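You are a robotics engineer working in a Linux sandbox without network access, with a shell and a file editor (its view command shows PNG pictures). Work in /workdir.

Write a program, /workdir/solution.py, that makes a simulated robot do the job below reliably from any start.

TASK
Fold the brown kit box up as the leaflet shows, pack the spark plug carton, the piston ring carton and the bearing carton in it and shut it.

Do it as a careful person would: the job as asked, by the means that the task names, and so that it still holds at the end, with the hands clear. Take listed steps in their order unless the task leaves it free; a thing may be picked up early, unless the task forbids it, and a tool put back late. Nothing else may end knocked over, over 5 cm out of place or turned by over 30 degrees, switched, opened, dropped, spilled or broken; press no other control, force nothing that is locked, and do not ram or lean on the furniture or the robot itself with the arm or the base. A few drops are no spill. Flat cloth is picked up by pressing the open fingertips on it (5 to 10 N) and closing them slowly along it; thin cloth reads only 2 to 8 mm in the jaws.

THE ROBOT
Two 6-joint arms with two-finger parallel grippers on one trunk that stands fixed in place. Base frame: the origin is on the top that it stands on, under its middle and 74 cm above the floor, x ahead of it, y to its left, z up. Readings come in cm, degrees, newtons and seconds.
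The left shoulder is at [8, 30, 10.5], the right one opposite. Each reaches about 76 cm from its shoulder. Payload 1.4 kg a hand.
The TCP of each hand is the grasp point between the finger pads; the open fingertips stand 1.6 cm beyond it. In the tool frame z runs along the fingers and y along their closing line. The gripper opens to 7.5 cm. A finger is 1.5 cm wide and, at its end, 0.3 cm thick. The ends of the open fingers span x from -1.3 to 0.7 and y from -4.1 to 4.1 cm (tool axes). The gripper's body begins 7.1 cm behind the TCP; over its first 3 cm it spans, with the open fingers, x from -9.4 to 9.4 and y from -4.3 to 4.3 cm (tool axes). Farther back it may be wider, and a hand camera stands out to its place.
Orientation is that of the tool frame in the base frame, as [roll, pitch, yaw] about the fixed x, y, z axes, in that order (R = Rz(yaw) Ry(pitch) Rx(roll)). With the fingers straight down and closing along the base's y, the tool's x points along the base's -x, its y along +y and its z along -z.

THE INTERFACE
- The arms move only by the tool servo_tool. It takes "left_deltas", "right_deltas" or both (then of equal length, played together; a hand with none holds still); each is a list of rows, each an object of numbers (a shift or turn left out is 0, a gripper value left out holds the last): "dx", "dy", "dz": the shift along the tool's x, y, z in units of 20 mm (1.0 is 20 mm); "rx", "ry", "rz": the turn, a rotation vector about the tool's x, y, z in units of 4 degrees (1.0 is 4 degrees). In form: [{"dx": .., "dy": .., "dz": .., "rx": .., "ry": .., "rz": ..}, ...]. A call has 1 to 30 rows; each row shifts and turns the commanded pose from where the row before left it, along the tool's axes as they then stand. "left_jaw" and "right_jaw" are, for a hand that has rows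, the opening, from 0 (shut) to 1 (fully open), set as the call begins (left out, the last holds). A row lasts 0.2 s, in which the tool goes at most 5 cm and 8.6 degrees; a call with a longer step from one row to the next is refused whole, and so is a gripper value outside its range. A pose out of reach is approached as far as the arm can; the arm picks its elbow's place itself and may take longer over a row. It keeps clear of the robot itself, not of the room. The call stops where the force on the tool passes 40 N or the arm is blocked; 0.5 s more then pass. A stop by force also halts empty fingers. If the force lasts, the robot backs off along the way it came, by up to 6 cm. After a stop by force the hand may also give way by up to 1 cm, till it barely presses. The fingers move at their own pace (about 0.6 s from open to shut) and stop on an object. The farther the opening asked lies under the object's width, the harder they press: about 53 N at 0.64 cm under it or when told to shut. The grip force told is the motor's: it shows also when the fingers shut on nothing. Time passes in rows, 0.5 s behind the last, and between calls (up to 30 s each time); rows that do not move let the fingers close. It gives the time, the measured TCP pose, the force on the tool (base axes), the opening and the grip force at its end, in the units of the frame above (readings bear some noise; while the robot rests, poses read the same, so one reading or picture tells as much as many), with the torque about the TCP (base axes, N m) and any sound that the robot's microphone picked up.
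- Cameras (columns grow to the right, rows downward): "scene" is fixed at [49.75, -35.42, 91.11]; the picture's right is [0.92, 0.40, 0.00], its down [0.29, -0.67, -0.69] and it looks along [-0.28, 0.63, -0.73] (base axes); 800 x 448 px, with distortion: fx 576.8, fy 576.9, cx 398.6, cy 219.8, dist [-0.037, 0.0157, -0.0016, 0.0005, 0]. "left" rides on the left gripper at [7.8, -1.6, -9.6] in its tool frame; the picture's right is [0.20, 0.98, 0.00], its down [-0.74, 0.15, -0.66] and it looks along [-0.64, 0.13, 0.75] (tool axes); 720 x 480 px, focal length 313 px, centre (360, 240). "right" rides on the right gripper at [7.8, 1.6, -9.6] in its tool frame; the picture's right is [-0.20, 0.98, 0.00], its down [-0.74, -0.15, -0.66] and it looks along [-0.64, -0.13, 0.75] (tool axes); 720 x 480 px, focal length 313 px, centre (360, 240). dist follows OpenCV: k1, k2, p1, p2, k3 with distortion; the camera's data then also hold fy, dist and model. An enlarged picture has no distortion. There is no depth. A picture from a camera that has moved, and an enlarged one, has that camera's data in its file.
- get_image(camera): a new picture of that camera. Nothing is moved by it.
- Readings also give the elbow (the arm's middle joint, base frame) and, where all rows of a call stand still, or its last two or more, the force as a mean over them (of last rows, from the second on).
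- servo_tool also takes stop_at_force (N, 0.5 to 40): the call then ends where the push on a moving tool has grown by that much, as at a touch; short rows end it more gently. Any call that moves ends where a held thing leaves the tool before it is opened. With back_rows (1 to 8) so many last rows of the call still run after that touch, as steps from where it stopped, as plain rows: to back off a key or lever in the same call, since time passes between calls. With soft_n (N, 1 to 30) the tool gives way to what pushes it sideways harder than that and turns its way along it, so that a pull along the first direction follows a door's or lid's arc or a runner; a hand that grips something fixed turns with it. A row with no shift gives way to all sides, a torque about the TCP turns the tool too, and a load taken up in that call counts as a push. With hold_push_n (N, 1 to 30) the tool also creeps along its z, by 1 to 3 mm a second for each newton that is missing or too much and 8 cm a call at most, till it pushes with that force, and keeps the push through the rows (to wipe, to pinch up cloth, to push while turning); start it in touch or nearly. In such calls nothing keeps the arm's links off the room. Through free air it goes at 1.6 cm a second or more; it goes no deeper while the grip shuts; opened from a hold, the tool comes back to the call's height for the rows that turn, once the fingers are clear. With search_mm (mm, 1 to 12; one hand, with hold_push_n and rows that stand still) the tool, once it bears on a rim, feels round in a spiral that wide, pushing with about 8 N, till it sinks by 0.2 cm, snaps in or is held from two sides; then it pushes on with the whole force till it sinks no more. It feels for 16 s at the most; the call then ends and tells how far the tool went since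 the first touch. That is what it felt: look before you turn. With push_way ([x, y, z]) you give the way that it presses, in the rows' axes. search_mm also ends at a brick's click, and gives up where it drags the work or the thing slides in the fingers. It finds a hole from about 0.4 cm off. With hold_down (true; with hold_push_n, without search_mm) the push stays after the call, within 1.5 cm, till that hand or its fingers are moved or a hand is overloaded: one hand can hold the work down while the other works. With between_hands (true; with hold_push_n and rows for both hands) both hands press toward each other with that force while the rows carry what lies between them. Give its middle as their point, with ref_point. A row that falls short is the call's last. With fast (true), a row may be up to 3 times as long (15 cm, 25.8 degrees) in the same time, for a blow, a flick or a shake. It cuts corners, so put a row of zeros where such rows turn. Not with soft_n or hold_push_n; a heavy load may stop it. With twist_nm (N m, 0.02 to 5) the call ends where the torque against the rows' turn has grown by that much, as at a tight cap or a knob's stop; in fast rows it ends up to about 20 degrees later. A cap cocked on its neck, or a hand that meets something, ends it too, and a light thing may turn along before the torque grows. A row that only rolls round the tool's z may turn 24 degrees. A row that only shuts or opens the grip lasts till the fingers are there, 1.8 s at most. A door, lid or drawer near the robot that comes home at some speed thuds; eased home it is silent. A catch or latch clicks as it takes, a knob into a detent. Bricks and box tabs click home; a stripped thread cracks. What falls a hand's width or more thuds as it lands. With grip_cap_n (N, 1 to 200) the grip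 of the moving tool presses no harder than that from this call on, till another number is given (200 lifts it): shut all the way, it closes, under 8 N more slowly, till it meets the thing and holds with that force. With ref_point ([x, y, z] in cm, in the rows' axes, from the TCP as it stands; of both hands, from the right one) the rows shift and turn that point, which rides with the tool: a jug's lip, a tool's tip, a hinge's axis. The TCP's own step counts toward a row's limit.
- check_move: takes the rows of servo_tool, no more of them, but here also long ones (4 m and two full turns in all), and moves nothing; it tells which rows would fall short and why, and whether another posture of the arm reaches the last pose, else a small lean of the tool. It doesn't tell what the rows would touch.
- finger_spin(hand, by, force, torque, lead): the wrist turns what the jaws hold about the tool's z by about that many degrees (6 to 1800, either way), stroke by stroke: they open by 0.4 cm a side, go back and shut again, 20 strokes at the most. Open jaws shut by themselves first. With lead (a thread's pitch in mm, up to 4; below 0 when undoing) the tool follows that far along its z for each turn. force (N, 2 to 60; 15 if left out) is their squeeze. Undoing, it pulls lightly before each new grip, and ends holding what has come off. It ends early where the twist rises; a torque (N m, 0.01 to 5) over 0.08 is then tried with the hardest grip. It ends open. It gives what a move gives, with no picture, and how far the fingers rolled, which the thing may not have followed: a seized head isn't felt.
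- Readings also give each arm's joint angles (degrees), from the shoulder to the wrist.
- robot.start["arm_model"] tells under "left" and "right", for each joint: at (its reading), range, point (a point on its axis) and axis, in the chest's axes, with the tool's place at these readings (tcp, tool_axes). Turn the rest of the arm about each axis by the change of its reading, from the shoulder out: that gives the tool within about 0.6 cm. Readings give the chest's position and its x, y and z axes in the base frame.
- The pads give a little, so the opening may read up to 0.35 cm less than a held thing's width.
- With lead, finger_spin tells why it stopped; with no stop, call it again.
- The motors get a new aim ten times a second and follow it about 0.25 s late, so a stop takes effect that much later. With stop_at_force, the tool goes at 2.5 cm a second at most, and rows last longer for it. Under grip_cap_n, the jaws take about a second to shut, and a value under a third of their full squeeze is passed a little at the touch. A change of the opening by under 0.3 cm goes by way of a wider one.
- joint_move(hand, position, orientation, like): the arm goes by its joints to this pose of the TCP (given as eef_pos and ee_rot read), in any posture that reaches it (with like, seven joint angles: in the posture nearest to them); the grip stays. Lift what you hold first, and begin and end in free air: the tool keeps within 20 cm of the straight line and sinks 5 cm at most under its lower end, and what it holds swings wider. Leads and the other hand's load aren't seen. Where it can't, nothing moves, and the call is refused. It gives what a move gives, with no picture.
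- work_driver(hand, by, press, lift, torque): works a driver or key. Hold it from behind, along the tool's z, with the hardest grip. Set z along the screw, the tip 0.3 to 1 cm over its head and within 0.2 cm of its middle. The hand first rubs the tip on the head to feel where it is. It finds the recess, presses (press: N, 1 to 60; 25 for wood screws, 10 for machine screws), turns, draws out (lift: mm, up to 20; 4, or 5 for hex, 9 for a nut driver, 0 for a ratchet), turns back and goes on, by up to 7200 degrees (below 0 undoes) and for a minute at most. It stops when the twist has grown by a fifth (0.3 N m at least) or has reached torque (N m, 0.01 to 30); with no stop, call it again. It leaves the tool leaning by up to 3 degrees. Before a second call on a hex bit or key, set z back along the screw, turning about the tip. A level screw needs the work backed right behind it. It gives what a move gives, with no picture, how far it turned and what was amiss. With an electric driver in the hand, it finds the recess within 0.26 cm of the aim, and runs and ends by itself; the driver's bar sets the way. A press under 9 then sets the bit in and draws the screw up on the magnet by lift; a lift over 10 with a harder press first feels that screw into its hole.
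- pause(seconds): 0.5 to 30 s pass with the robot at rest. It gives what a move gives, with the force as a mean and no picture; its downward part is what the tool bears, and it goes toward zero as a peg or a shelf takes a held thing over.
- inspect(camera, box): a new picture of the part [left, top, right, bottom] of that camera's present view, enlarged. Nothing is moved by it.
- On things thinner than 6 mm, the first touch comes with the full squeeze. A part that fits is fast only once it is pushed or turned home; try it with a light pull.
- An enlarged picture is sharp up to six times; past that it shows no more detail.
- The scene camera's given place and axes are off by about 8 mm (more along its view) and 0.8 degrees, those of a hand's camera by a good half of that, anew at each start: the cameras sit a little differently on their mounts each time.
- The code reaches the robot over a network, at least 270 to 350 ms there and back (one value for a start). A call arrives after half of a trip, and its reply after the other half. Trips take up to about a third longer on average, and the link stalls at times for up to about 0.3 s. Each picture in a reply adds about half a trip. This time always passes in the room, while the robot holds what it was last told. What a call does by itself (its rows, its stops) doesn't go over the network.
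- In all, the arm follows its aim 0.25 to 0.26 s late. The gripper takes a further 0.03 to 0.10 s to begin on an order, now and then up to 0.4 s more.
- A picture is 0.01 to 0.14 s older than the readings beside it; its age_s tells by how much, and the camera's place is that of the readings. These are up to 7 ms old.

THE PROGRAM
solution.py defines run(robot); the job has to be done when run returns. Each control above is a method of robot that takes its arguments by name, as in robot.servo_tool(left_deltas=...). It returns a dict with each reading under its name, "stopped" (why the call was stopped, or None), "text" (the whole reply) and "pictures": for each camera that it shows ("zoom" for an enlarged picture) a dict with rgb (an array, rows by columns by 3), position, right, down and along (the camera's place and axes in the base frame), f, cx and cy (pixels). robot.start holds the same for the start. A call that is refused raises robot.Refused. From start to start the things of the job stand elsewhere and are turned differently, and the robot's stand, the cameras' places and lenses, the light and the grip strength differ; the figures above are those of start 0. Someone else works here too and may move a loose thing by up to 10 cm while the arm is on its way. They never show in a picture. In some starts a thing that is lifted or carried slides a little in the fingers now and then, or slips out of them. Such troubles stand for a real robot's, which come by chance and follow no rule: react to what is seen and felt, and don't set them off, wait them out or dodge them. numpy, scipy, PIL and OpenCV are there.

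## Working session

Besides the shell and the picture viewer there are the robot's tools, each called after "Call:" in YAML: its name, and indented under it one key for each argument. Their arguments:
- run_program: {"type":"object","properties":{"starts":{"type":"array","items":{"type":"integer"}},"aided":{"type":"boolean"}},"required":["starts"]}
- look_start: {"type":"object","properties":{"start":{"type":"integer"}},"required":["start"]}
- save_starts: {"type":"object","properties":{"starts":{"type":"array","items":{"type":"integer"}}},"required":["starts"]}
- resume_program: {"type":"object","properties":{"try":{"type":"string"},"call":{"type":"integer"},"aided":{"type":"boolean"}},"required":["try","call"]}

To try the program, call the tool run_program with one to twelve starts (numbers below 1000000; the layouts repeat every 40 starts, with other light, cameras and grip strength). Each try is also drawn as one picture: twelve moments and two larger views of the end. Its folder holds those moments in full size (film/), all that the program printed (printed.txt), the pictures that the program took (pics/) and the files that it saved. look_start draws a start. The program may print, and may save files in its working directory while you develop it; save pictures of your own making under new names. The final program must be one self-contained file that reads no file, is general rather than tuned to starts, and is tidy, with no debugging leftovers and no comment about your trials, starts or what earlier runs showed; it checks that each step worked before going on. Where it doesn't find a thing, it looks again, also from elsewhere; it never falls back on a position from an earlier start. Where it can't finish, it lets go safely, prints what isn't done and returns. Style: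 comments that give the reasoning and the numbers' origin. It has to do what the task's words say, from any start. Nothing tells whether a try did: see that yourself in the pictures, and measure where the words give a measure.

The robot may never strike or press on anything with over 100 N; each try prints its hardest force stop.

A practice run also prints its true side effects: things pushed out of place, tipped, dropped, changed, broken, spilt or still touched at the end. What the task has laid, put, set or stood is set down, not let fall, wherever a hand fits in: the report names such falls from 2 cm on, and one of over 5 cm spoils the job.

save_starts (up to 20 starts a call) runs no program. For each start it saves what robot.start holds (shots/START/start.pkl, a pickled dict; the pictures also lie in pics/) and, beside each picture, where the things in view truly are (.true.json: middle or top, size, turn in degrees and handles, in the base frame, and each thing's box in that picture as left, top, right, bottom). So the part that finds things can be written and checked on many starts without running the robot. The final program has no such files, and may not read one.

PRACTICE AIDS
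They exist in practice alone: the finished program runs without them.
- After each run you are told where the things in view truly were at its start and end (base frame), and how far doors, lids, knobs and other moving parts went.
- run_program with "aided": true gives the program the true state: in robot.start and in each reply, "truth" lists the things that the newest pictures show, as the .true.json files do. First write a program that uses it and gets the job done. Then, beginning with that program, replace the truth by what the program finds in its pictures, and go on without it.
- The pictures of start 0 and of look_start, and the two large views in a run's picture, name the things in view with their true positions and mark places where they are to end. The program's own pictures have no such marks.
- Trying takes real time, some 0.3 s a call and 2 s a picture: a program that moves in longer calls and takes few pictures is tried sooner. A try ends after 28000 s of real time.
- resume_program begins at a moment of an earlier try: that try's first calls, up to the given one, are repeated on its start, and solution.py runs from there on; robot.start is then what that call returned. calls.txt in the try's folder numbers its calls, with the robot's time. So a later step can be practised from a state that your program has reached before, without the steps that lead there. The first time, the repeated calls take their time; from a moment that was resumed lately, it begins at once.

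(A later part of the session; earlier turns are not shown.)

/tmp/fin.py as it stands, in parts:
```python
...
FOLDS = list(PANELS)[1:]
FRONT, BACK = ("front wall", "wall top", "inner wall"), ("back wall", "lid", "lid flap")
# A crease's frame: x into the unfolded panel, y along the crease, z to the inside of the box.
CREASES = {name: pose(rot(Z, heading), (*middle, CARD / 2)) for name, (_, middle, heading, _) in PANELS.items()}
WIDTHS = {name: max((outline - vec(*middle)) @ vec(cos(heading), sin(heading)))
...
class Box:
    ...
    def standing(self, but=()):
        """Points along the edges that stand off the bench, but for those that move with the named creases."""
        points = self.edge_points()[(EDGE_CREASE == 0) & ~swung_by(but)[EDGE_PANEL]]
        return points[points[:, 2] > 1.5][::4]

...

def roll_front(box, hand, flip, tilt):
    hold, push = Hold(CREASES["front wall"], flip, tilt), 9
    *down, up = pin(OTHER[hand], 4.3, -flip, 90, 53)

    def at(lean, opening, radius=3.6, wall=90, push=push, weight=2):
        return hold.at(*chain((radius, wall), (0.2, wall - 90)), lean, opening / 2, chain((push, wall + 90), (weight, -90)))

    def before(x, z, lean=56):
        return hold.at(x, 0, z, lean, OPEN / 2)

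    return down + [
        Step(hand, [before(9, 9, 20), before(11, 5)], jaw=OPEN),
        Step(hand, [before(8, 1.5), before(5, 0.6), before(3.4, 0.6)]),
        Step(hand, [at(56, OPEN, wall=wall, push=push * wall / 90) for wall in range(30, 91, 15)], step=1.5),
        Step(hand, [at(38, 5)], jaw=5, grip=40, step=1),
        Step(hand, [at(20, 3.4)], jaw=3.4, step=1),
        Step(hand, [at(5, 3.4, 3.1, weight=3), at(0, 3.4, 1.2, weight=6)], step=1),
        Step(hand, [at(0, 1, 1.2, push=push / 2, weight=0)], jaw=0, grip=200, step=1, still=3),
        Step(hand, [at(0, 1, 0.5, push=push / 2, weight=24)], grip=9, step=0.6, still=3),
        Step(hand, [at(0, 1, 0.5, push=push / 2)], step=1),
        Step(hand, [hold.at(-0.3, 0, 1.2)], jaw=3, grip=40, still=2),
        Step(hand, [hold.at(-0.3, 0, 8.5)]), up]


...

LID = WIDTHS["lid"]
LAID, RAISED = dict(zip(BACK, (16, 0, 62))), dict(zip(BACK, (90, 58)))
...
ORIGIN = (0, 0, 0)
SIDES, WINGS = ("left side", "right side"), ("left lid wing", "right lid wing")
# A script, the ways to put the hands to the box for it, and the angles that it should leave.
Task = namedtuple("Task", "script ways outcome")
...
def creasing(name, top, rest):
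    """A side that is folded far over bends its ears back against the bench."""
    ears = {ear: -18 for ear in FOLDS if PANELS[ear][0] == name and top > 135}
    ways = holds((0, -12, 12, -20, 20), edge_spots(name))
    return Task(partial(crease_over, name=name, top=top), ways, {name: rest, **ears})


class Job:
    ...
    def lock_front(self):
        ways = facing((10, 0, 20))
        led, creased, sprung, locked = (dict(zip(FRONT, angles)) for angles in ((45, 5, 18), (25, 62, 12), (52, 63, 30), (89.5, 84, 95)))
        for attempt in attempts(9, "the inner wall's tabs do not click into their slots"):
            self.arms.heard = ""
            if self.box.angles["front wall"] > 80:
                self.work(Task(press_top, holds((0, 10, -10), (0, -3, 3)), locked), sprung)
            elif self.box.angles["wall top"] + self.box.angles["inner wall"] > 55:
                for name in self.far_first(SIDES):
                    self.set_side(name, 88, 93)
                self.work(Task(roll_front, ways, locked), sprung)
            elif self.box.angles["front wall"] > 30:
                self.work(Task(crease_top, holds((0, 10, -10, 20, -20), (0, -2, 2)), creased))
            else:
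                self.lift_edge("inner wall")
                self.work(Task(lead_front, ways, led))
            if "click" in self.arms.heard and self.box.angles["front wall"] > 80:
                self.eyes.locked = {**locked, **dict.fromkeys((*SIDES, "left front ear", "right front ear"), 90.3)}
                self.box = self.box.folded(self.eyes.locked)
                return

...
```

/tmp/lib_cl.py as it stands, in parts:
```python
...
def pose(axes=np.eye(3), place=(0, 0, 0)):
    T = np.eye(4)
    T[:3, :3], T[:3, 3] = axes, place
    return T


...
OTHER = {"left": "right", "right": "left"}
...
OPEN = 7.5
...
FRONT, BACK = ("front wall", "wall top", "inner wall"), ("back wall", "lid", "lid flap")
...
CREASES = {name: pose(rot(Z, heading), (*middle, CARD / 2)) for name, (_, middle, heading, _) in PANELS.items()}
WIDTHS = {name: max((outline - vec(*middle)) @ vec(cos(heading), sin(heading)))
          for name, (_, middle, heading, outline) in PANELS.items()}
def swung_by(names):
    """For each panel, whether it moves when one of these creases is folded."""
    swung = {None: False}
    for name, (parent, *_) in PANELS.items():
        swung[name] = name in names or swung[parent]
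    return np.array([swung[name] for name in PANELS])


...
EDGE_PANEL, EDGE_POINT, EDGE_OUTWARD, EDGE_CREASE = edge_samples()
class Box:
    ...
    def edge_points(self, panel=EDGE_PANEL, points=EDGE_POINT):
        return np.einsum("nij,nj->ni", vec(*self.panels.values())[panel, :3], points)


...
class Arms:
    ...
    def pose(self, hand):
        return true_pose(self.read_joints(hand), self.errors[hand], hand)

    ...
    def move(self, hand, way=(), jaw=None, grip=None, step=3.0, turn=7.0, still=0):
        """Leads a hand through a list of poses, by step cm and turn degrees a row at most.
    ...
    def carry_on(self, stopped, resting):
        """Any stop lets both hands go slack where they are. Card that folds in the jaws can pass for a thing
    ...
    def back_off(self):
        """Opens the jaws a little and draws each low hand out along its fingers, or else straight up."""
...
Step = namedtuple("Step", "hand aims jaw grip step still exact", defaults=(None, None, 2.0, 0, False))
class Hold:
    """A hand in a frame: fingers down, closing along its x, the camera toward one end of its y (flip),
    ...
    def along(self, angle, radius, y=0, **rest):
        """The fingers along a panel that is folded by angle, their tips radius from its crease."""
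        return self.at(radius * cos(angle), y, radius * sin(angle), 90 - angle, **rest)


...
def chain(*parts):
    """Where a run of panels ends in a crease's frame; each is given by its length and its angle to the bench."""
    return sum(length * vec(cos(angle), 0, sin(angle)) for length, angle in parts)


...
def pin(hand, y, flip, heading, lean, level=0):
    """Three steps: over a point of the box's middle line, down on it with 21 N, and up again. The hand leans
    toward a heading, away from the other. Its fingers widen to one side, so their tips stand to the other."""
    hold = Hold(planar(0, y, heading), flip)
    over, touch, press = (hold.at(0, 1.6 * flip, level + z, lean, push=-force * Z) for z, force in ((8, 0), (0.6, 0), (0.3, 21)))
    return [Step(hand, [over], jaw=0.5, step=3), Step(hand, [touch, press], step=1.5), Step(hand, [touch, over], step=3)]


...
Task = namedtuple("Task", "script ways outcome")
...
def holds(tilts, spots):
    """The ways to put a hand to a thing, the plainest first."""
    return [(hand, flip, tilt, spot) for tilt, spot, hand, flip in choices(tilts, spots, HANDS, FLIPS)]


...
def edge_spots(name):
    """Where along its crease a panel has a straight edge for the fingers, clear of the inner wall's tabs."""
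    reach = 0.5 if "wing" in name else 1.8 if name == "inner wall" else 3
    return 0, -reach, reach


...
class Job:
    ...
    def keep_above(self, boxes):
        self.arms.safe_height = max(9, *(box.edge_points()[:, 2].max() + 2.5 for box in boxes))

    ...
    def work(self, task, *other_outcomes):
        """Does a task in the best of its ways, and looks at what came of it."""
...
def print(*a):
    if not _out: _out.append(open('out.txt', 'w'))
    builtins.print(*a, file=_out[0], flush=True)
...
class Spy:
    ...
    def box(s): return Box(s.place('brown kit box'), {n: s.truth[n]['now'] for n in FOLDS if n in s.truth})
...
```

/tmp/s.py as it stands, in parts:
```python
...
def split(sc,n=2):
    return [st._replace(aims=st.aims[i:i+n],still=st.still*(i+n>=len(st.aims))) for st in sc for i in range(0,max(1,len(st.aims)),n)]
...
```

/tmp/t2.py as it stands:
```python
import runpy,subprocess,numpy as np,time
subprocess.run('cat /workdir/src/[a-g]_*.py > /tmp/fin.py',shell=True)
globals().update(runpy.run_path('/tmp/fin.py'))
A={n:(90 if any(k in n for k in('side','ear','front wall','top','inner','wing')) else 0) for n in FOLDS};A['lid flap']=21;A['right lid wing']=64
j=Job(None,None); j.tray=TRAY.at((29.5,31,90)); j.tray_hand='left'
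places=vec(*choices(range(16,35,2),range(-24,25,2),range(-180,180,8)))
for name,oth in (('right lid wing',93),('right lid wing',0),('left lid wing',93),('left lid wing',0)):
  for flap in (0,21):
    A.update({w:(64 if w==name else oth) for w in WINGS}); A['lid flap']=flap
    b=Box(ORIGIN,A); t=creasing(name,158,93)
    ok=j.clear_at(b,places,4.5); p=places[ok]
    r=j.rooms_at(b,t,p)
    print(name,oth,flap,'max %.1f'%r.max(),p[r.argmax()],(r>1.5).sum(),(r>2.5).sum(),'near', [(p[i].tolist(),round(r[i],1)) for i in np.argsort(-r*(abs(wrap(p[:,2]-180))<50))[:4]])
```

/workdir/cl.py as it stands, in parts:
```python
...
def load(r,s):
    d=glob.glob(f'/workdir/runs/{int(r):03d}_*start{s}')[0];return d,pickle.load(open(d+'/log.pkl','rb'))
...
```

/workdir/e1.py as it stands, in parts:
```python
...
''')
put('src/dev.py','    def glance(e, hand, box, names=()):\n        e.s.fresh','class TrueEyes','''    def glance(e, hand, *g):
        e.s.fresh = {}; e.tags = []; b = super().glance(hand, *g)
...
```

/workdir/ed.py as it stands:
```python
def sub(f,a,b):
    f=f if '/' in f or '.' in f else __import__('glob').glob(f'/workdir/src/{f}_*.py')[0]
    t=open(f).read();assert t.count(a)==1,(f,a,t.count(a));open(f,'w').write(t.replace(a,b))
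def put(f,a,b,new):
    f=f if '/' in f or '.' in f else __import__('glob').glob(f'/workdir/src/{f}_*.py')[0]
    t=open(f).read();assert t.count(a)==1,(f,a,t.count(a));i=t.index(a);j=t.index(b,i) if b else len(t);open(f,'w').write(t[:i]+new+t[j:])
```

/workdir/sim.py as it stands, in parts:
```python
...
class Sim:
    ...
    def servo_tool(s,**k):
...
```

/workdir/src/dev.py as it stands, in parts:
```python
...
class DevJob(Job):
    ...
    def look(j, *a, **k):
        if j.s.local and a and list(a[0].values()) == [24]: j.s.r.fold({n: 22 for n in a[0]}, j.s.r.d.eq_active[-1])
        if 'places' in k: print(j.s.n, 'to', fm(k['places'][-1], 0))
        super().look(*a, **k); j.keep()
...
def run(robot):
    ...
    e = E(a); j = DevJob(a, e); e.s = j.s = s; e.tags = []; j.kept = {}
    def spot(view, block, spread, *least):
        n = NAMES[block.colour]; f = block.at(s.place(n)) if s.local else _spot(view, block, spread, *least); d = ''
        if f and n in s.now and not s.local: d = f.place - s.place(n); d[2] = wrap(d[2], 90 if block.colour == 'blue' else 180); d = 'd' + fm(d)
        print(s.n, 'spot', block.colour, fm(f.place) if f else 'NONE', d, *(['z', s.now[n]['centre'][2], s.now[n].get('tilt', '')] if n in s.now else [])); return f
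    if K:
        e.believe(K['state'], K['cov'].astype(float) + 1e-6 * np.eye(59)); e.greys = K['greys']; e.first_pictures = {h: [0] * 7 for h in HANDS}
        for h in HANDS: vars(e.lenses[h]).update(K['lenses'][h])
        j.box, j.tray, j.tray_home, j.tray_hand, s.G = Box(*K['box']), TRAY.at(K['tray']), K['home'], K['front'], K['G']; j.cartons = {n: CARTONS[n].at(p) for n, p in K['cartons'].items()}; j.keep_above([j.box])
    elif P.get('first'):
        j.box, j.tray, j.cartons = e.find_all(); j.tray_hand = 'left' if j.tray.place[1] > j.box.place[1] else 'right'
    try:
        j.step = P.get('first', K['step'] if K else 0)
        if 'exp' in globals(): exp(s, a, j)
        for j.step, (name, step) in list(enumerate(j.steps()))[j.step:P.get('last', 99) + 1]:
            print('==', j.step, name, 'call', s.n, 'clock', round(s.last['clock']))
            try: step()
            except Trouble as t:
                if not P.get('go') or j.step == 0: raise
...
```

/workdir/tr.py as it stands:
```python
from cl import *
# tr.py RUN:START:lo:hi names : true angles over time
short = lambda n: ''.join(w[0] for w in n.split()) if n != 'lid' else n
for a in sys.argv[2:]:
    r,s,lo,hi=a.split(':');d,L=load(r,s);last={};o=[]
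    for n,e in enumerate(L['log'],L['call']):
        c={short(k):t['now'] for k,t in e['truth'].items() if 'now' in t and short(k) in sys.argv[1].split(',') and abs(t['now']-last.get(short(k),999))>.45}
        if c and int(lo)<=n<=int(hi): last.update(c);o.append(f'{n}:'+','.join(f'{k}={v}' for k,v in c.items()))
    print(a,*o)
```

```bash
cd /workdir; python3 cl.py 56:35:453:459 | grep " r "; echo; python3 cl.py 56:32:384:390 | grep " l "; echo; python3 cl.py 56:6:404:410 | grep " l "; echo; python3 cl.py 56:14:446:452| grep " r "; echo;  python3 cl.py 56:24:413:419| grep " r "; python3 cl.py 56:35:469:476| grep " r ";python3 cl.py 56:32:399:405| grep " l "; python3 tr.py fw,wt,iw 56:35:468:480;  python3 tr.py fw,wt,iw 56:32:398:410
```

```text
  453 r [[0.36,-6.92,3.93],[0.36,-3.78,5.11]] z [0.16,0.35,-0.92] o 3.36 F [-3,-11,2] q [31,8,113,40,75,32]
  454 r [[0.6,-6.82,1.85],[0.61,-3.48,1.9]] z [0.17,0.01,-0.98] o 3.34 F [0,-10,8] q [41,18,103,49,94,38]
  455 r [0.67,-6.54,1.95] z [0.17,0,-0.98] o 0.86 F [0,-3,1] q [39,17,105,49,95,36]
  456 r [0.42,-6.64,1.26] z [0.17,0,-0.99] o 0.86 F [-1,-4,29] q [39,17,106,48,95,35]
  457 r [0.69,-6.54,1.9] z [0.18,0.01,-0.98] o 0.86 F [-2,-4,6] q [39,16,106,48,95,35]
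  458 r [[0.95,-8.17,2.09],[0.95,-5.22,2.1]] z [0.19,0,-0.98] o 2.95 F [0,-1,-0] q [39,16,106,48,95,35]
  459 r [[0.62,-8.4,8.72],[0.62,-5.45,8.7]] z [0.17,-0.01,-0.98] o 2.95 F [-1,-0,-1] q [39,14,93,64,95,35]

  384 l [[-0.33,-3.38,5.25],[-0.33,-6.57,4.01]] z [-0.16,0.36,-0.92] o 3.42 F [3,-11,4] q [34,11,109,41,75,32]
  385 l [[-0.53,-3.03,2.37],[-0.53,-6.47,2.3]] z [-0.18,0.02,-0.98] o 3.44 F [2,-10,9] q [43,21,99,51,95,37]
  386 l [[-0.58,-5.35,2.42],[-0.57,-6.6,2.38]] z [-0.18,0.03,-0.98] o 1.25 F [1,-5,4] q [42,19,101,50,94,36]
  387 l [[-0.56,-5.5,0.19],[-0.55,-6.7,0.18]] z [-0.16,0.01,-0.99] o 1.2 F [0,-5,21] q [42,21,103,47,95,35]
  388 l [[-0.65,-5.46,0.5],[-0.65,-6.65,0.47]] z [-0.17,0.02,-0.99] o 1.19 F [0,-4,-2] q [41,21,103,47,94,35]
  389 l [[-0.8,-5.19,1.47],[-0.8,-8.18,1.48]] z [-0.18,-0,-0.98] o 2.99 F [-0,1,-1] q [41,20,102,50,96,35]
  390 l [[-0.72,-5.22,8.69],[-0.72,-8.21,8.71]] z [-0.17,-0.01,-0.99] o 2.99 F [0,-0,-1] q [41,17,89,65,96,35]

  404 l [[-0.28,-3.55,5.2],[-0.3,-6.7,4]] z [-0.16,0.35,-0.92] o 3.37 F [3,-11,2] q [33,8,114,42,76,32]
  405 l [[-0.5,-3.15,1.92],[-0.5,-6.57,1.86]] z [-0.17,0.02,-0.99] o 3.43 F [1,-9,9] q [42,19,103,53,95,38]
  406 l [-0.62,-6.3,1.95] z [-0.18,0.01,-0.98] o 0.86 F [-2,-3,3] q [40,17,105,52,95,36]
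  407 l [-0.66,-6.37,0.43] z [-0.18,0,-0.98] o 0.92 F [1,-4,24] q [40,18,107,49,95,36]
  408 l [-0.68,-6.25,0.58] z [-0.18,0.01,-0.98] o 0.92 F [-1,-3,-1] q [40,18,107,49,95,36]
  409 l [[-0.55,-5.66,1.09],[-0.56,-8.67,1.16]] z [-0.17,-0.02,-0.99] o 3.01 F [-1,0,-1] q [40,18,106,52,96,35]
  410 l [[-0.75,-5.5,8.47],[-0.76,-8.5,8.55]] z [-0.17,-0.03,-0.99] o 3.01 F [0,-1,-2] q [40,16,92,69,96,35]

  446 r [[-0.04,-6.69,4.19],[-0.04,-3.47,5.49]] z [-0.01,0.37,-0.93] o 3.47 F [-4,-10,2] q [27,16,103,53,68,21]
  447 r [[0.21,-6.6,1.57],[0.21,-3.38,1.61]] z [0,0.01,-1] o 3.22 F [-1,-8,4] q [36,26,94,61,87,28]
  448 r [0.3,-6.25,1.6] z [0,0.01,-1] o 0.84 F [3,-0,1] q [34,25,96,60,87,26]
  449 r [0.34,-6.28,0.24] z [0.01,0.02,-1] o 0.93 F [-0,-4,23] q [34,26,98,57,87,26]
  450 r [0.37,-6.22,0.46] z [0.01,0.02,-1] o 0.93 F [1,-3,-0] q [34,25,98,57,87,26]
  451 r [[0.07,-8.4,1.43],[0.06,-5.39,1.43]] z [-0,-0,-1] o 3.01 F [-0,-0,-1] q [34,25,97,60,88,26]
  452 r [[0.11,-8.39,8.52],[0.09,-5.38,8.52]] z [-0,-0,-1] o 3.01 F [0,-0,-1] q [34,22,84,75,88,26]

  413 r [[0.08,-6.68,3.86],[0.08,-3.49,5.1]] z [-0,0.36,-0.93] o 3.42 F [-1,-10,3] q [34,15,105,45,71,30]
  414 r [[0.29,-6.61,1.59],[0.3,-3.17,1.66]] z [0.01,0.02,-1] o 3.44 F [-1,-8,6] q [42,26,94,56,89,37]
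  415 r [0.25,-6.32,1.72] z [0.01,0,-1] o 0.85 F [0,-2,1] q [41,24,95,56,90,36]
  416 r [0.29,-6.31,0.08] z [0.01,0.01,-1] o 0.92 F [0,-4,22] q [41,26,98,52,90,35]
  417 r [0.34,-6.29,0.44] z [0.01,0.01,-1] o 0.92 F [-2,-4,-3] q [41,25,97,53,90,35]
  418 r [[0.21,-8.26,1.59],[0.21,-5.25,1.57]] z [-0,-0.01,-1] o 3.01 F [2,1,-1] q [41,25,95,56,90,36]
  419 r [[0.12,-8.36,8.65],[0.12,-5.35,8.62]] z [-0,-0.01,-1] o 3.01 F [0,-0,-0] q [41,22,83,72,90,35]
  469 r [0.03,-6.31,8.95] z [-0,-0,-1] o 0.0 F [-2,-2,-1] q [47,19,86,74,89,-47]
  471 r [0.07,-6.26,7.62] z [0,0,-1] o 0.0 F [1,1,1] q [47,19,89,71,89,-47]
  472 r [-0.03,-6.49,7.37] z [-0.01,0,-1] o 0.0 F [1,1,0] q [46,19,90,70,89,-47]
  473 r [-0,-6.46,7.42] z [0,-0.01,-1] o 0.0 F [0,-1,0] q [47,19,90,70,89,-47]
  474 r [-0.13,-6.3,5.38] z [-0.01,-0,-1] o 0.0 F [-1,-1,26] q [47,20,93,66,89,-46]
  475 r [0.18,-6.5,8.47] z [-0,-0.01,-1] o 0.0 F [1,1,-1] q [47,20,87,73,89,-46]
  476 r [-2.38,-3.6,15.56] z [0.63,0.09,-0.77] o 0.0 F [2,2,1] q [68,-6,110,50,120,-38]
  399 l [0.04,-6.23,9.01] z [0,-0.01,-1] o 0.0 F [-0,-1,0] q [49,23,81,76,90,-47]
  401 l [-0.09,-6.12,7.66] z [-0,-0,-1] o 0.0 F [0,-2,1] q [49,23,84,73,90,-47]
  402 l [0.08,-6.38,7.34] z [0.01,-0,-1] o 0.0 F [-2,3,2] q [49,23,85,72,90,-47]
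  403 l [0.01,-6.53,7.14] z [0,-0.01,-1] o 0.0 F [2,-1,-1] q [49,23,86,72,90,-48]
  404 l [0.25,-6.46,5.2] z [0.01,-0.01,-1] o 0.0 F [1,-1,27] q [49,24,89,68,90,-48]
  405 l [0.04,-6.64,8.45] z [0,-0.01,-1] o 0.0 F [0,-0,-0] q [49,23,83,75,91,-48]
56:35:468:480 468:wt=69.6,iw=108.9,fw=89.8 474:wt=70.2,iw=108.1
56:32:398:410 398:wt=69.9,iw=106.7,fw=89.7 404:wt=70.9,iw=105.5 405:wt=70.3,iw=106.0
```

```bash
cd /workdir; cat > /tmp/g.py <<'E'
import pickle,sys
for a in sys.argv[1:]:
    r,n,lo,hi=map(int,a.split(':'))
    L=pickle.load(open(f'runs/{r:03d}_start{n}/log.pkl','rb')); log=L['log']; c0=L['call']
    print(a,' | '.join('%d t%.1f '%(i,log[i-c0]['read']['clock'])+' '.join('%s %.2f/%.0f'%(h[0],log[i-c0]['read'][h+'_opening'],log[i-c0]['read'][h+'_grasp_force']) for h in('left','right')) for i in range(lo,hi)))
E
cp /tmp/g.py gf.py; python3 gf.py 56:35:454:459 56:32:385:390 56:6:405:410 56:14:447:452 56:24:414:419 56:19:363:368 56:2:414:419 56:4:462:467 56:11:448:453 56:28:449:454 56:31:408:413; grep -l "roll_front" runs/*/out.txt | wc -l; for f in $(grep -l "press_top" runs/05*/out.txt); do echo $f $(grep -c "> press_top" $f) $(grep -c click $f); done
```

```text
56:35:454:459 454 t1183.3 l 0.29/0 r 3.34/7 | 455 t1185.5 l 0.29/0 r 0.86/38 | 456 t1189.3 l 0.29/0 r 0.86/39 | 457 t1191.1 l 0.29/0 r 0.86/38 | 458 t1192.7 l 0.29/0 r 2.95/0
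56:32:385:390 385 t1009.4 l 3.44/5 r 0.29/0 | 386 t1011.7 l 1.25/46 r 0.29/0 | 387 t1015.6 l 1.20/9 r 0.29/0 | 388 t1017.6 l 1.19/9 r 0.29/0 | 389 t1019.2 l 2.99/0 r 0.29/0
56:6:405:410 405 t1040.5 l 3.43/4 r 0.26/0 | 406 t1042.7 l 0.86/46 r 0.26/0 | 407 t1046.5 l 0.92/10 r 0.26/0 | 408 t1048.7 l 0.92/10 r 0.26/0 | 409 t1050.3 l 3.01/0 r 0.26/0
56:14:447:452 447 t1241.6 l 0.47/0 r 3.22/5 | 448 t1244.0 l 0.47/0 r 0.84/59 | 449 t1247.8 l 0.47/0 r 0.93/10 | 450 t1249.7 l 0.47/0 r 0.93/11 | 451 t1251.4 l 0.47/0 r 3.01/0
56:24:414:419 414 t1075.2 l 0.32/0 r 3.44/4 | 415 t1077.5 l 0.32/0 r 0.85/41 | 416 t1081.1 l 0.32/0 r 0.92/12 | 417 t1082.9 l 0.32/0 r 0.92/12 | 418 t1084.5 l 0.32/0 r 3.01/0
56:19:363:368 363 t958.3 l 3.33/6 r 0.47/0 | 364 t960.7 l 0.86/59 r 0.47/0 | 365 t964.6 l 0.94/9 r 0.47/0 | 366 t966.7 l 0.92/8 r 0.47/0 | 367 t968.4 l 3.02/0 r 0.47/0
56:2:414:419 414 t1072.8 l 3.45/5 r 0.48/0 | 415 t1075.0 l 0.87/52 r 0.48/0 | 416 t1078.9 l 0.93/10 r 0.48/0 | 417 t1080.9 l 0.93/9 r 0.48/0 | 418 t1082.6 l 3.03/0 r 0.48/0
56:4:462:467 462 t1205.0 l 3.46/4 r 0.32/0 | 463 t1207.3 l 0.85/38 r 0.32/0 | 464 t1210.9 l 0.92/9 r 0.32/0 | 465 t1212.8 l 0.92/10 r 0.30/0 | 466 t1214.4 l 3.01/0 r 0.32/0
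56:11:448:453 448 t1209.9 l 3.46/6 r 0.46/0 | 449 t1212.2 l 0.84/46 r 0.46/0 | 450 t1216.1 l 0.91/10 r 0.46/0 | 451 t1217.9 l 0.91/10 r 0.46/0 | 452 t1219.6 l 3.00/0 r 0.46/0
56:28:449:454 449 t1171.2 l 3.40/5 r 0.38/0 | 450 t1173.5 l 0.86/48 r 0.38/0 | 451 t1177.3 l 0.97/8 r 0.38/0 | 452 t1179.3 l 0.97/8 r 0.38/0 | 453 t1180.9 l 2.94/0 r 0.38/0
56:31:408:413 408 t1053.9 l 3.45/5 r 0.48/0 | 409 t1056.1 l 0.86/51 r 0.48/0 | 410 t1059.9 l 0.92/9 r 0.48/0 | 411 t1061.7 l 0.92/9 r 0.48/0 | 412 t1063.3 l 3.01/0 r 0.48/0
17
runs/056_start32/out.txt 6 1
runs/056_start35/out.txt 6 1
```

```bash
cd /workdir; python3 tr.py fw,wt,iw,lfe,rfe,ls,rs 56:4:433:447; python3 gf.py 56:4:437:443;python3 cl.py 56:4:437:442 | grep " l "; python3 tr.py fw,wt,iw,lfe,rfe,ls,rs 56:14:417:431; python3 gf.py 56:14:421:427; python3 cl.py 56:14:421:426 | grep " r "; python3 tr.py fw,wt,iw,lfe,rfe,ls,rs 56:24:383:397; python3 gf.py 56:24:387:393;python3 cl.py 56:24:387:392 | grep " r "; python3 tr.py ls,rs 56:32:380:394; python3 tr.py ls,rs 56:6:400:414; sed -n 455,458p runs/056_start35/calls.txt | cut -c1-300
```

```text
56:4:433:447 433:iw=14.8,wt=59.5,rs=88.4,ls=90.4,fw=32.4,rfe=90.4,lfe=93.5 434:wt=70.3,iw=23.3,fw=54.2 435:wt=59.7,iw=21.2,fw=90.6,rfe=93.4 436:lfe=94.2,rfe=94.0 437:wt=75.1,iw=24.1,lfe=94.7,rfe=94.6 438:iw=43.8,wt=97.2,lfe=92.6,rfe=92.7,rs=90.4 439:iw=95.0,fw=89.8,wt=74.8,lfe=90.5,rfe=90.2,rs=88.5 440:fw=89.1,wt=75.3,lfe=89.6,rfe=89.5 442:iw=83.0,fw=88.1,wt=74.6 443:iw=54.7,wt=60.1,fw=51.4,rfe=88.0
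56:4:437:443 437 t1127.5 l 3.51/4 r 0.30/0 | 438 t1130.1 l 3.45/5 r 0.32/0 | 439 t1132.9 l 1.43/43 r 0.32/0 | 440 t1136.7 l 1.76/10 r 0.30/0 | 441 t1138.6 l 1.76/10 r 0.30/0 | 442 t1140.2 l 2.97/1 r 0.30/0
  437 l [[-0.44,-3.31,5.55],[-0.44,-6.57,4.25]] z [-0.17,0.37,-0.92] o 3.51 F [2,-10,2] q [34,6,115,37,78,43]
  438 l [[-0.67,-2.95,2.38],[-0.66,-6.4,2.27]] z [-0.18,0.03,-0.98] o 3.45 F [2,-10,8] q [43,18,103,50,96,48]
  439 l [[-0.68,-5.17,2.36],[-0.67,-6.6,2.31]] z [-0.18,0.04,-0.98] o 1.43 F [1,-5,4] q [41,16,105,49,96,46]
  440 l [[-0.67,-4.9,0.26],[-0.67,-6.66,0.2]] z [-0.17,0.03,-0.99] o 1.76 F [0,-2,20] q [42,18,107,45,96,46]
  441 l [[-0.77,-4.85,0.52],[-0.77,-6.61,0.46]] z [-0.17,0.04,-0.98] o 1.76 F [1,-4,-3] q [41,18,107,45,96,46]
  442 l [[-1.01,-4.37,1.77],[-1,-7.33,1.67]] z [-0.18,0.03,-0.98] o 2.97 F [-1,2,-1] q [41,17,105,48,96,46]
56:14:417:431 417:iw=15.5,wt=56.6,ls=90.6,fw=34.7,rs=90.1,lfe=91.4,rfe=95.6 418:wt=67.1,fw=58.7,iw=25.3 419:wt=56.9,iw=22.7,fw=90.6,lfe=95.0 420:lfe=95.8 421:wt=79.4,iw=29.2,rfe=96.7,lfe=96.5 422:iw=45.0,wt=96.6,rfe=92.7,lfe=92.7 423:iw=101.8,wt=70.7,rfe=91.4,lfe=91.5 424:fw=89.4,iw=102.5,wt=71.3,rfe=89.6,lfe=89.6 428:iw=60.1,wt=55.5,fw=51.9
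56:14:421:427 421 t1151.3 l 0.47/0 r 3.44/4 | 422 t1153.6 l 0.47/0 r 3.47/6 | 423 t1156.4 l 0.47/0 r 1.27/43 | 424 t1160.4 l 0.47/0 r 1.46/10 | 425 t1162.3 l 0.47/0 r 1.46/10 | 426 t1164.1 l 0.47/0 r 2.94/0
  421 r [[0.49,-6.88,3.9],[0.49,-3.68,5.15]] z [0.15,0.36,-0.92] o 3.44 F [-3,-10,-0] q [28,10,112,42,73,25]
  422 r [[0.7,-6.77,2.3],[0.69,-3.3,2.38]] z [0.17,0.02,-0.99] o 3.47 F [-3,-10,8] q [38,19,102,52,92,30]
  423 r [[0.73,-6.86,2.37],[0.74,-5.59,2.41]] z [0.17,0.03,-0.98] o 1.27 F [1,-4,5] q [36,17,104,50,92,29]
  424 r [[0.71,-6.98,0.3],[0.71,-5.52,0.34]] z [0.17,0.02,-0.99] o 1.46 F [-0,-5,21] q [36,19,107,47,92,29]
  425 r [[0.8,-6.91,0.49],[0.8,-5.45,0.53]] z [0.17,0.03,-0.99] o 1.46 F [-2,-5,-0] q [36,19,106,47,92,29]
  426 r [[0.68,-8.27,1.58],[0.68,-5.33,1.58]] z [0.17,0,-0.99] o 2.94 F [-1,-0,-1] q [36,18,105,50,93,29]
56:24:383:397 383:iw=13.9,wt=53.0,ls=89.7,fw=35.0,rs=89.4,lfe=93.3,rfe=92.7 384:wt=67.3,fw=59.6,iw=22.4 385:wt=53.3,iw=19.3,fw=90.6,rfe=93.7,lfe=93.8 386:rfe=94.2 387:wt=78.6,iw=25.0,rfe=95.0,lfe=95.0 388:iw=43.7,wt=97.4,rfe=92.7,lfe=92.7,ls=90.4,rs=90.4 389:iw=99.1,wt=71.9,rfe=91.4,lfe=91.4,ls=89.7,rs=89.5 390:fw=89.3,iw=99.6,wt=72.8,rfe=89.6,lfe=89.6 392:iw=86.4,fw=87.9,wt=70.3 393:iw=57.5,wt=55.1,fw=51.8,rfe=89.0
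56:24:387:393 387 t989.3 l 0.32/0 r 3.44/3 | 388 t991.3 l 0.32/0 r 3.48/6 | 389 t993.5 l 0.32/0 r 1.36/40 | 390 t997.4 l 0.32/0 r 1.59/11 | 391 t999.4 l 0.32/0 r 1.57/11 | 392 t1001.0 l 0.32/0 r 2.98/0
  387 r [[0.52,-6.62,4.1],[0.5,-3.42,5.36]] z [0.17,0.36,-0.92] o 3.44 F [-2,-10,2] q [36,7,113,35,77,34]
  388 r [[0.8,-6.55,2.24],[0.81,-3.08,2.33]] z [0.18,0.03,-0.98] o 3.48 F [-2,-10,8] q [45,18,101,47,95,39]
  389 r [[0.74,-6.64,2.35],[0.76,-5.29,2.4]] z [0.18,0.03,-0.98] o 1.36 F [0,-5,5] q [43,16,104,46,95,38]
  390 r [[0.64,-6.68,0.15],[0.65,-5.09,0.19]] z [0.17,0.03,-0.99] o 1.59 F [0,-4,21] q [43,19,106,42,95,38]
  391 r [[0.82,-6.68,0.51],[0.83,-5.11,0.56]] z [0.18,0.03,-0.98] o 1.57 F [-0,-4,-0] q [43,18,106,43,95,38]
  392 r [[1.06,-7.28,1.61],[1.07,-4.3,1.71]] z [0.18,0.03,-0.98] o 2.98 F [0,2,-0] q [43,18,104,45,95,38]
56:32:380:394 380:rs=90.0,ls=90.1
56:6:400:414 400:rs=86.6,ls=89.4 405:rs=89.9,ls=89.9
455 1185.5 s servo_tool
456 1189.3 s servo_tool
457 1191.1 s servo_tool
458 1192.7 s servo_tool
```

```bash
cd /workdir; ls; grep -l "base64" *.py *.sh rs 2>/dev/null; cat ed.py; cat olq
```

```text
balls.npy
cal1.py
cal2.py
cl.py
dry.py
e1.py
e2.py
e3.py
ed.py
fl
fl2
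fr1.py
gf.py
gl.py
kfit.py
kin.py
lay.py
lb.py
lg.py
lib0.py
lj.py
ls.py
mem.py
mk
mont.py
ol
old
olq
pb.py
pf.py
pg.py
pics
plan.py
pnp.py
pr
rect0.py
rp.py
runs
selfc.py
selffit.py
shots
sim.py
solution.py
sp.py
spheres.npy
src
st.py
start0
sw.sh
t1.py
t2.py
t3.py
tb.py
top.py
tr.py
v
vt.py
vt1.py
vt2.py
vt3.py
vt4.py
x
solution.py
def sub(f,a,b):
    f=f if '/' in f or '.' in f else __import__('glob').glob(f'/workdir/src/{f}_*.py')[0]
    t=open(f).read();assert t.count(a)==1,(f,a,t.count(a));open(f,'w').write(t.replace(a,b))
def put(f,a,b,new):
    f=f if '/' in f or '.' in f else __import__('glob').glob(f'/workdir/src/{f}_*.py')[0]
    t=open(f).read();assert t.count(a)==1,(f,a,t.count(a));i=t.index(a);j=t.index(b,i) if b else len(t);open(f,'w').write(t[:i]+new+t[j:])
#!/bin/bash
/workdir/ol "$@" | sed -E 's/ [lr][0-9]+\/[0-9]+\?*//g; s/ d\[-?0(\.[0-4])?,-?0(\.[0-4])?,-?[01](\.[0-9])?\]//g; s/[0-9]+ to \[[^]]*\]; //g; s/crease_over/co/g; s/pinch_up/pu/g'
```

```bash
cd /workdir; cat > /tmp/e.py <<'E'
from ed import *
sub('b','''FRONT, BACK = ("front wall", "wall top", "inner wall"), ("back wall", "lid", "lid flap")
''','''FRONT, BACK = ("front wall", "wall top", "inner wall"), ("back wall", "lid", "lid flap")
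SIDES, WINGS = ("left side", "right side"), ("left lid wing", "right lid wing")
''')
sub('f','''SIDES, WINGS = ("left side", "right side"), ("left lid wing", "right lid wing")
''','')
sub('b','''but for those that move with the named creases."""
        points = self.edge_points()[(EDGE_CREASE == 0) & ~swung_by(but)[EDGE_PANEL]]''','''but for those that move with the named creases.
        The wings are the lowest panels; the wrist just passes over one while it folds the other."""
        points = self.edge_points()[(EDGE_CREASE == 0) & ~swung_by((*but, *WINGS))[EDGE_PANEL]]''')
put('e','def roll_front(','LID = WIDTHS','''def seat_tabs(hand, hold):
    """Tabs and slots match to about 1 mm. The hardest grip squeezes the tabs a little beyond the slots, and a grip of 9 N lets
    them back over them. It also lets the fingers slide down the walls, and their friction takes the inner wall along."""
    def at(z, weight):
        return hold.at(0.2, 0, z, finger=0.5, push=(-4.5, 0, -weight))

    return [Step(hand, [at(1.2, 0)], jaw=0, grip=200, step=1, still=5),
            Step(hand, [at(0.5, 24)], jaw=0, grip=9, step=0.6, still=3),
            Step(hand, [at(0.5, 2)], step=1),
            Step(hand, [hold.at(-0.3, 0, 1.2)], jaw=3, grip=40, still=2),
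            Step(hand, [hold.at(-0.3, 0, 8.5)])]


def roll_front(box, hand, flip, tilt):
    """The outer fingertip raises the front wall and keeps it against the ears, while the inner one comes down behind
    the inner wall and folds it in. Walls that stand so already, with their tabs on the floor, are just taken again."""
    hold, push = Hold(CREASES["front wall"], flip, tilt), 9
    *down, up = pin(OTHER[hand], 4.3, -flip, 90, 53)

    def at(lean, opening, radius=3.6, wall=90, push=push, weight=2):
        return hold.at(*chain((radius, wall), (0.2, wall - 90)), lean, opening / 2, chain((push, wall + 90), (weight, -90)))

    def before(x, z, lean=56):
        return hold.at(x, 0, z, lean, OPEN / 2)

    if box.angles["front wall"] > 80:
        steps = [Step(hand, [hold.at(-0.5, 0, 8.5)], jaw=3.4), Step(hand, [hold.at(-0.5, 0, 1.5)], step=1.5)]
    else:
        steps = [Step(hand, [before(9, 9, 20), before(11, 5)], jaw=OPEN),
                 Step(hand, [before(8, 1.5), before(5, 0.6), before(3.4, 0.6)]),
                 Step(hand, [at(56, OPEN, wall=wall, push=push * wall / 90) for wall in range(30, 91, 15)], step=1.5),
                 Step(hand, [at(38, 5)], jaw=5, grip=40, step=1),
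                 Step(hand, [at(20, 3.4)], jaw=3.4, step=1),
                 Step(hand, [at(5, 3.4, 3.1, weight=3), at(0, 3.4, 1.2, weight=10)], step=1)]
    return down + steps + seat_tabs(hand, hold) + [up]


''')
sub('f','''                self.work(Task(press_top, holds((0, 10, -10), (0, -3, 3)), locked), sprung)
''','''                self.work(Task(roll_front, ways, locked), sprung)
''')
sub('f','''    ways = holds((0, -12, 12, -20, 20), edge_spots(name))
''','''    ways = holds((0, -12, 12, -20, 20) + (-27, 27) * (name in WINGS and top > 135), edge_spots(name))
''')
E
python3 /tmp/e.py 2>&1 || PYTHONPATH=. python3 /tmp/e.py; python3 /tmp/t2.py
```

```text
right lid wing 93 0 max 4.6 [ 32. -14.  20.] 216 92 near [([26.0, 8.0, -164.0], np.float64(3.3)), ([24.0, 10.0, -164.0], np.float64(3.1)), ([26.0, 10.0, -164.0], np.float64(2.8)), ([24.0, 8.0, -164.0], np.float64(2.7))]
right lid wing 93 21 max 3.7 [ 30. -24.  20.] 218 72 near [([26.0, 8.0, -164.0], np.float64(3.3)), ([24.0, 10.0, -164.0], np.float64(3.1)), ([26.0, 10.0, -164.0], np.float64(2.8)), ([24.0, 8.0, -164.0], np.float64(2.7))]
right lid wing 0 0 max 4.6 [ 32. -14.  20.] 211 90 near [([24.0, 10.0, -164.0], np.float64(3.1)), ([24.0, 8.0, -164.0], np.float64(2.7)), ([26.0, 8.0, -172.0], np.float64(2.4)), ([26.0, 10.0, -172.0], np.float64(2.3))]
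right lid wing 0 21 max 3.7 [ 30. -24.  20.] 212 70 near [([24.0, 10.0, -164.0], np.float64(3.1)), ([24.0, 8.0, -164.0], np.float64(2.7)), ([26.0, 8.0, -172.0], np.float64(2.4)), ([26.0, 10.0, -172.0], np.float64(2.3))]
left lid wing 93 0 max 4.9 [ 16. -14. -52.] 138 50 near [([32.0, 8.0, 156.0], np.float64(3.5)), ([32.0, 8.0, 140.0], np.float64(3.3)), ([32.0, 6.0, 156.0], np.float64(3.2)), ([32.0, 8.0, 148.0], np.float64(3.1))]
left lid wing 93 21 max 4.3 [ 16. -14. -52.] 146 72 near [([32.0, 8.0, 156.0], np.float64(3.5)), ([32.0, 6.0, 156.0], np.float64(3.1)), ([32.0, 10.0, 164.0], np.float64(2.9)), ([30.0, 8.0, 156.0], np.float64(2.9))]
left lid wing 0 0 max 4.9 [ 16. -14. -52.] 131 47 near [([32.0, 8.0, 156.0], np.float64(3.5)), ([32.0, 8.0, 140.0], np.float64(3.3)), ([32.0, 6.0, 156.0], np.float64(3.2)), ([32.0, 8.0, 148.0], np.float64(3.1))]
left lid wing 0 21 max 4.3 [ 16. -14. -52.] 139 69 near [([32.0, 8.0, 156.0], np.float64(3.5)), ([32.0, 6.0, 156.0], np.float64(3.1)), ([32.0, 10.0, 164.0], np.float64(2.9)), ([30.0, 8.0, 156.0], np.float64(2.9))]
```

```bash
cd /workdir; cat > rs.py <<'E'
# rs.py RUN START CALL 'extra P' [exp.py]: dev build for resume
import sys,pickle,base64,subprocess
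r,n,c=map(int,sys.argv[1:4]); L=pickle.load(open(f'runs/{r:03d}_start{n}/log.pkl','rb'))
k=max(i for i in L['kept'] if i<=c); print('kept at',k,'step',L['kept'][k]['step'])
subprocess.run(['./mk',f"call={c},kept='{base64.b64encode(pickle.dumps(L['kept'][k])).decode()}',"+(sys.argv[4] if sys.argv[4:] else ''),*sys.argv[5:]])
E
python3 - <<'E'
from ed import *
sub('src/dev.py',"j.keep_above([j.box])\n","j.keep_above([j.box])\n        if K['step'] > 3: e.locked = {**dict(zip(FRONT, (89.5, 84, 95))), **dict.fromkeys((*SIDES, 'left front ear', 'right front ear'), 90.3)}\n")
E
cat > x/r35.py <<'E'
def exp(s, a, j):
    def show(tag, r): print(tag, r['right_opening'], r['right_grasp_force'], r['stopped'])
    for k in range(2): show('cap only', s.servo_tool(right_deltas=[{}] * 8, grip_cap_n=9))
    show('cap+jaw', s.servo_tool(right_deltas=[{}] * 8, grip_cap_n=9, right_jaw=0))
    for k in range(4):
        show('hard', s.servo_tool(right_deltas=[{}] * 5, grip_cap_n=200, right_jaw=0))
        show('cap' + '+jaw' * (k % 2), s.servo_tool(right_deltas=[{}] * 5, grip_cap_n=9, **({'right_jaw': 0} if k % 2 else {})))
    show('open', s.servo_tool(right_deltas=[{}] * 5, grip_cap_n=40, right_jaw=.4))
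    a.reply = s.servo_tool(left_deltas=[{'dz': .1}] * 10, stop_at_force=0.5); print(a.reply['stopped'])
    with suppress(Trouble): a.carry_on('x', 'left')
    a.move('right', [pose(place=7 * Z) @ a.pose('right')]); a.back_off()
    j.look(dict(zip(FRONT, (89.5, 84, 95))), dict(zip(FRONT, (52, 63, 30))))
E
python3 rs.py 56 35 455 '' x/r35.py
```

```text
kept at 443 step 3
```

Call:
resume_program:
  try: "056_start35"
  call: 455
  aided: true

```text
start 35: the program ran to its end; ended at 2535 s after 521 calls; force stops 0; side effects: kit tray was pushed out of place; picture: runs/057_start35/film.png
truly, at the start (base frame, cm): brown kit box middle [16.2, 47.4, 0.2], turned 176.0 degrees; spark plug carton middle [24.4, 12.8, 1.5], turned 20.0 degrees; brown kit box inside top [16.1, 47.2, 0.3], turned 176.0 degrees; piston ring carton middle [27.2, 5.5, 1.3], turned 20.0 degrees; bearing carton middle [30.1, -2.4, 1.4], turned 20.0 degrees; brown kit box left lid wing middle [25.4, 27.7, 0.2], turned to 0.0 degrees (shut 90.0, open 0.0); brown kit box left back ear middle [27.2, 37.0, 0.2], turned to 0.0 degrees (shut 90.0, open 0.0); brown kit box left side middle [27.9, 46.4, 0.2], turned to -0.0 degrees (shut 90.0, open 0.0); box folding leaflet middle [59.0, 46.6, 13.3], turned -96.0 degrees; brown kit box lid middle [14.7, 28.8, 0.2], turned to 0.0 degrees (shut 90.0, open 0.0); brown kit box back wall middle [15.4, 37.8, 0.2], turned to -0.0 degrees (shut 90.0, open 0.0); brown kit box lid flap middle [14.1, 20.2, 0.2], turned to 0.0 degrees (shut 90.0, open 0.0); spares tray middle [27.3, 5.1, 0.5], turned 20.0 degrees; brown kit box left front ear middle [28.7, 55.9, 0.2], turned to -0.0 degrees (shut 90.0, open 0.0); blue work shorts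 middle [56.6, -0.1, 3.4], its own corners (two of the hem, then the upper outer ends) [[61.2, -1.1, 0.1], [60.3, 11.8, 0.1], [49.9, 11.7, 0.5], [47.3, -3.1, 0.2]], the middle of its top edge [54.6, 7.5, 0.1], 18% lying open; brown kit box right lid wing middle [4.1, 29.3, 0.2], turned to 0.0 degrees (shut 90.0, open 0.0)
truly, at the end (base frame, cm): brown kit box middle [30.5, -8.8, 0.2], turned -15.0 degrees; piston ring carton middle [26.9, -9.5, 1.2], turned 165.0 degrees; spares tray middle [28.7, -30.0, 0.5], turned 88.0 degrees; brown kit box wall top middle [28.8, -15.2, 5.5], turned to 90.4 degrees (shut 90.0, open 0.0); brown kit box front wall middle [28.8, -15.5, 2.8], turned to 89.5 degrees (shut 90.0, open 0.0); brown kit box inner wall middle [28.9, -14.8, 2.8], turned to 88.8 degrees (shut 90.0, open 0.0); brown kit box right side middle [39.4, -11.1, 2.8], turned to 89.3 degrees (shut 90.0, open 0.0); brown kit box lid flap middle [32.1, -2.8, 18.3], turned to 33.9 degrees (shut 90.0, open 0.0); box folding leaflet middle [59.0, 46.6, 13.3], turned -96.0 degrees; brown kit box left side middle [21.8, -6.4, 2.8], turned to 91.4 degrees (shut 90.0, open 0.0); brown kit box lid middle [32.9, 0.0, 10.5], turned to 51.1 degrees (shut 90.0, open 0.0); brown kit box left lid wing middle [24.0, 0.2, 10.4], turned to 92.4 degrees (shut 90.0, open 0.0); brown kit box left back ear middle [26.3, -0.9, 2.7], turned to 90.4 degrees (shut 90.0, open 0.0); brown kit box back wall middle [32.8, -0.4, 2.2], turned to 50.3 degrees (shut 90.0, open 0.0)
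truly, parts that move: brown kit box left lid wing turns from 90 (shut) to 0 (open) degrees: 0 at the start, 0 to 156 on the way, 92.4 at the end; brown kit box left back ear turns from 90 (shut) to 0 (open) degrees: 0 at the start, -38.6 to 158.5 on the way, 90.4 at the end; brown kit box left side turns from 90 (shut) to 0 (open) degrees: -0 at the start, -0.1 to 151 on the way, 91.4 at the end; brown kit box lid turns from 90 (shut) to 0 (open) degrees: 0 at the start, -1.5 to 88.2 on the way, 51.1 at the end; brown kit box back wall turns from 90 (shut) to 0 (open) degrees: -0 at the start, -0.9 to 90.5 on the way, 50.3 at the end; brown kit box lid flap turns from 90 (shut) to 0 (open) degrees: 0 at the start, 0 to 114.1 on the way, 33.9 at the end; brown kit box left front ear turns from 90 (shut) to 0 (open) degrees: -0 at the start, -38.2 to 158.8 on the way, 89.6 at the end; brown kit box right lid wing turns from 90 (shut) to 0 (open) degrees: 0 at the start, 0 to 159.4 on the way, 93 at the end
```

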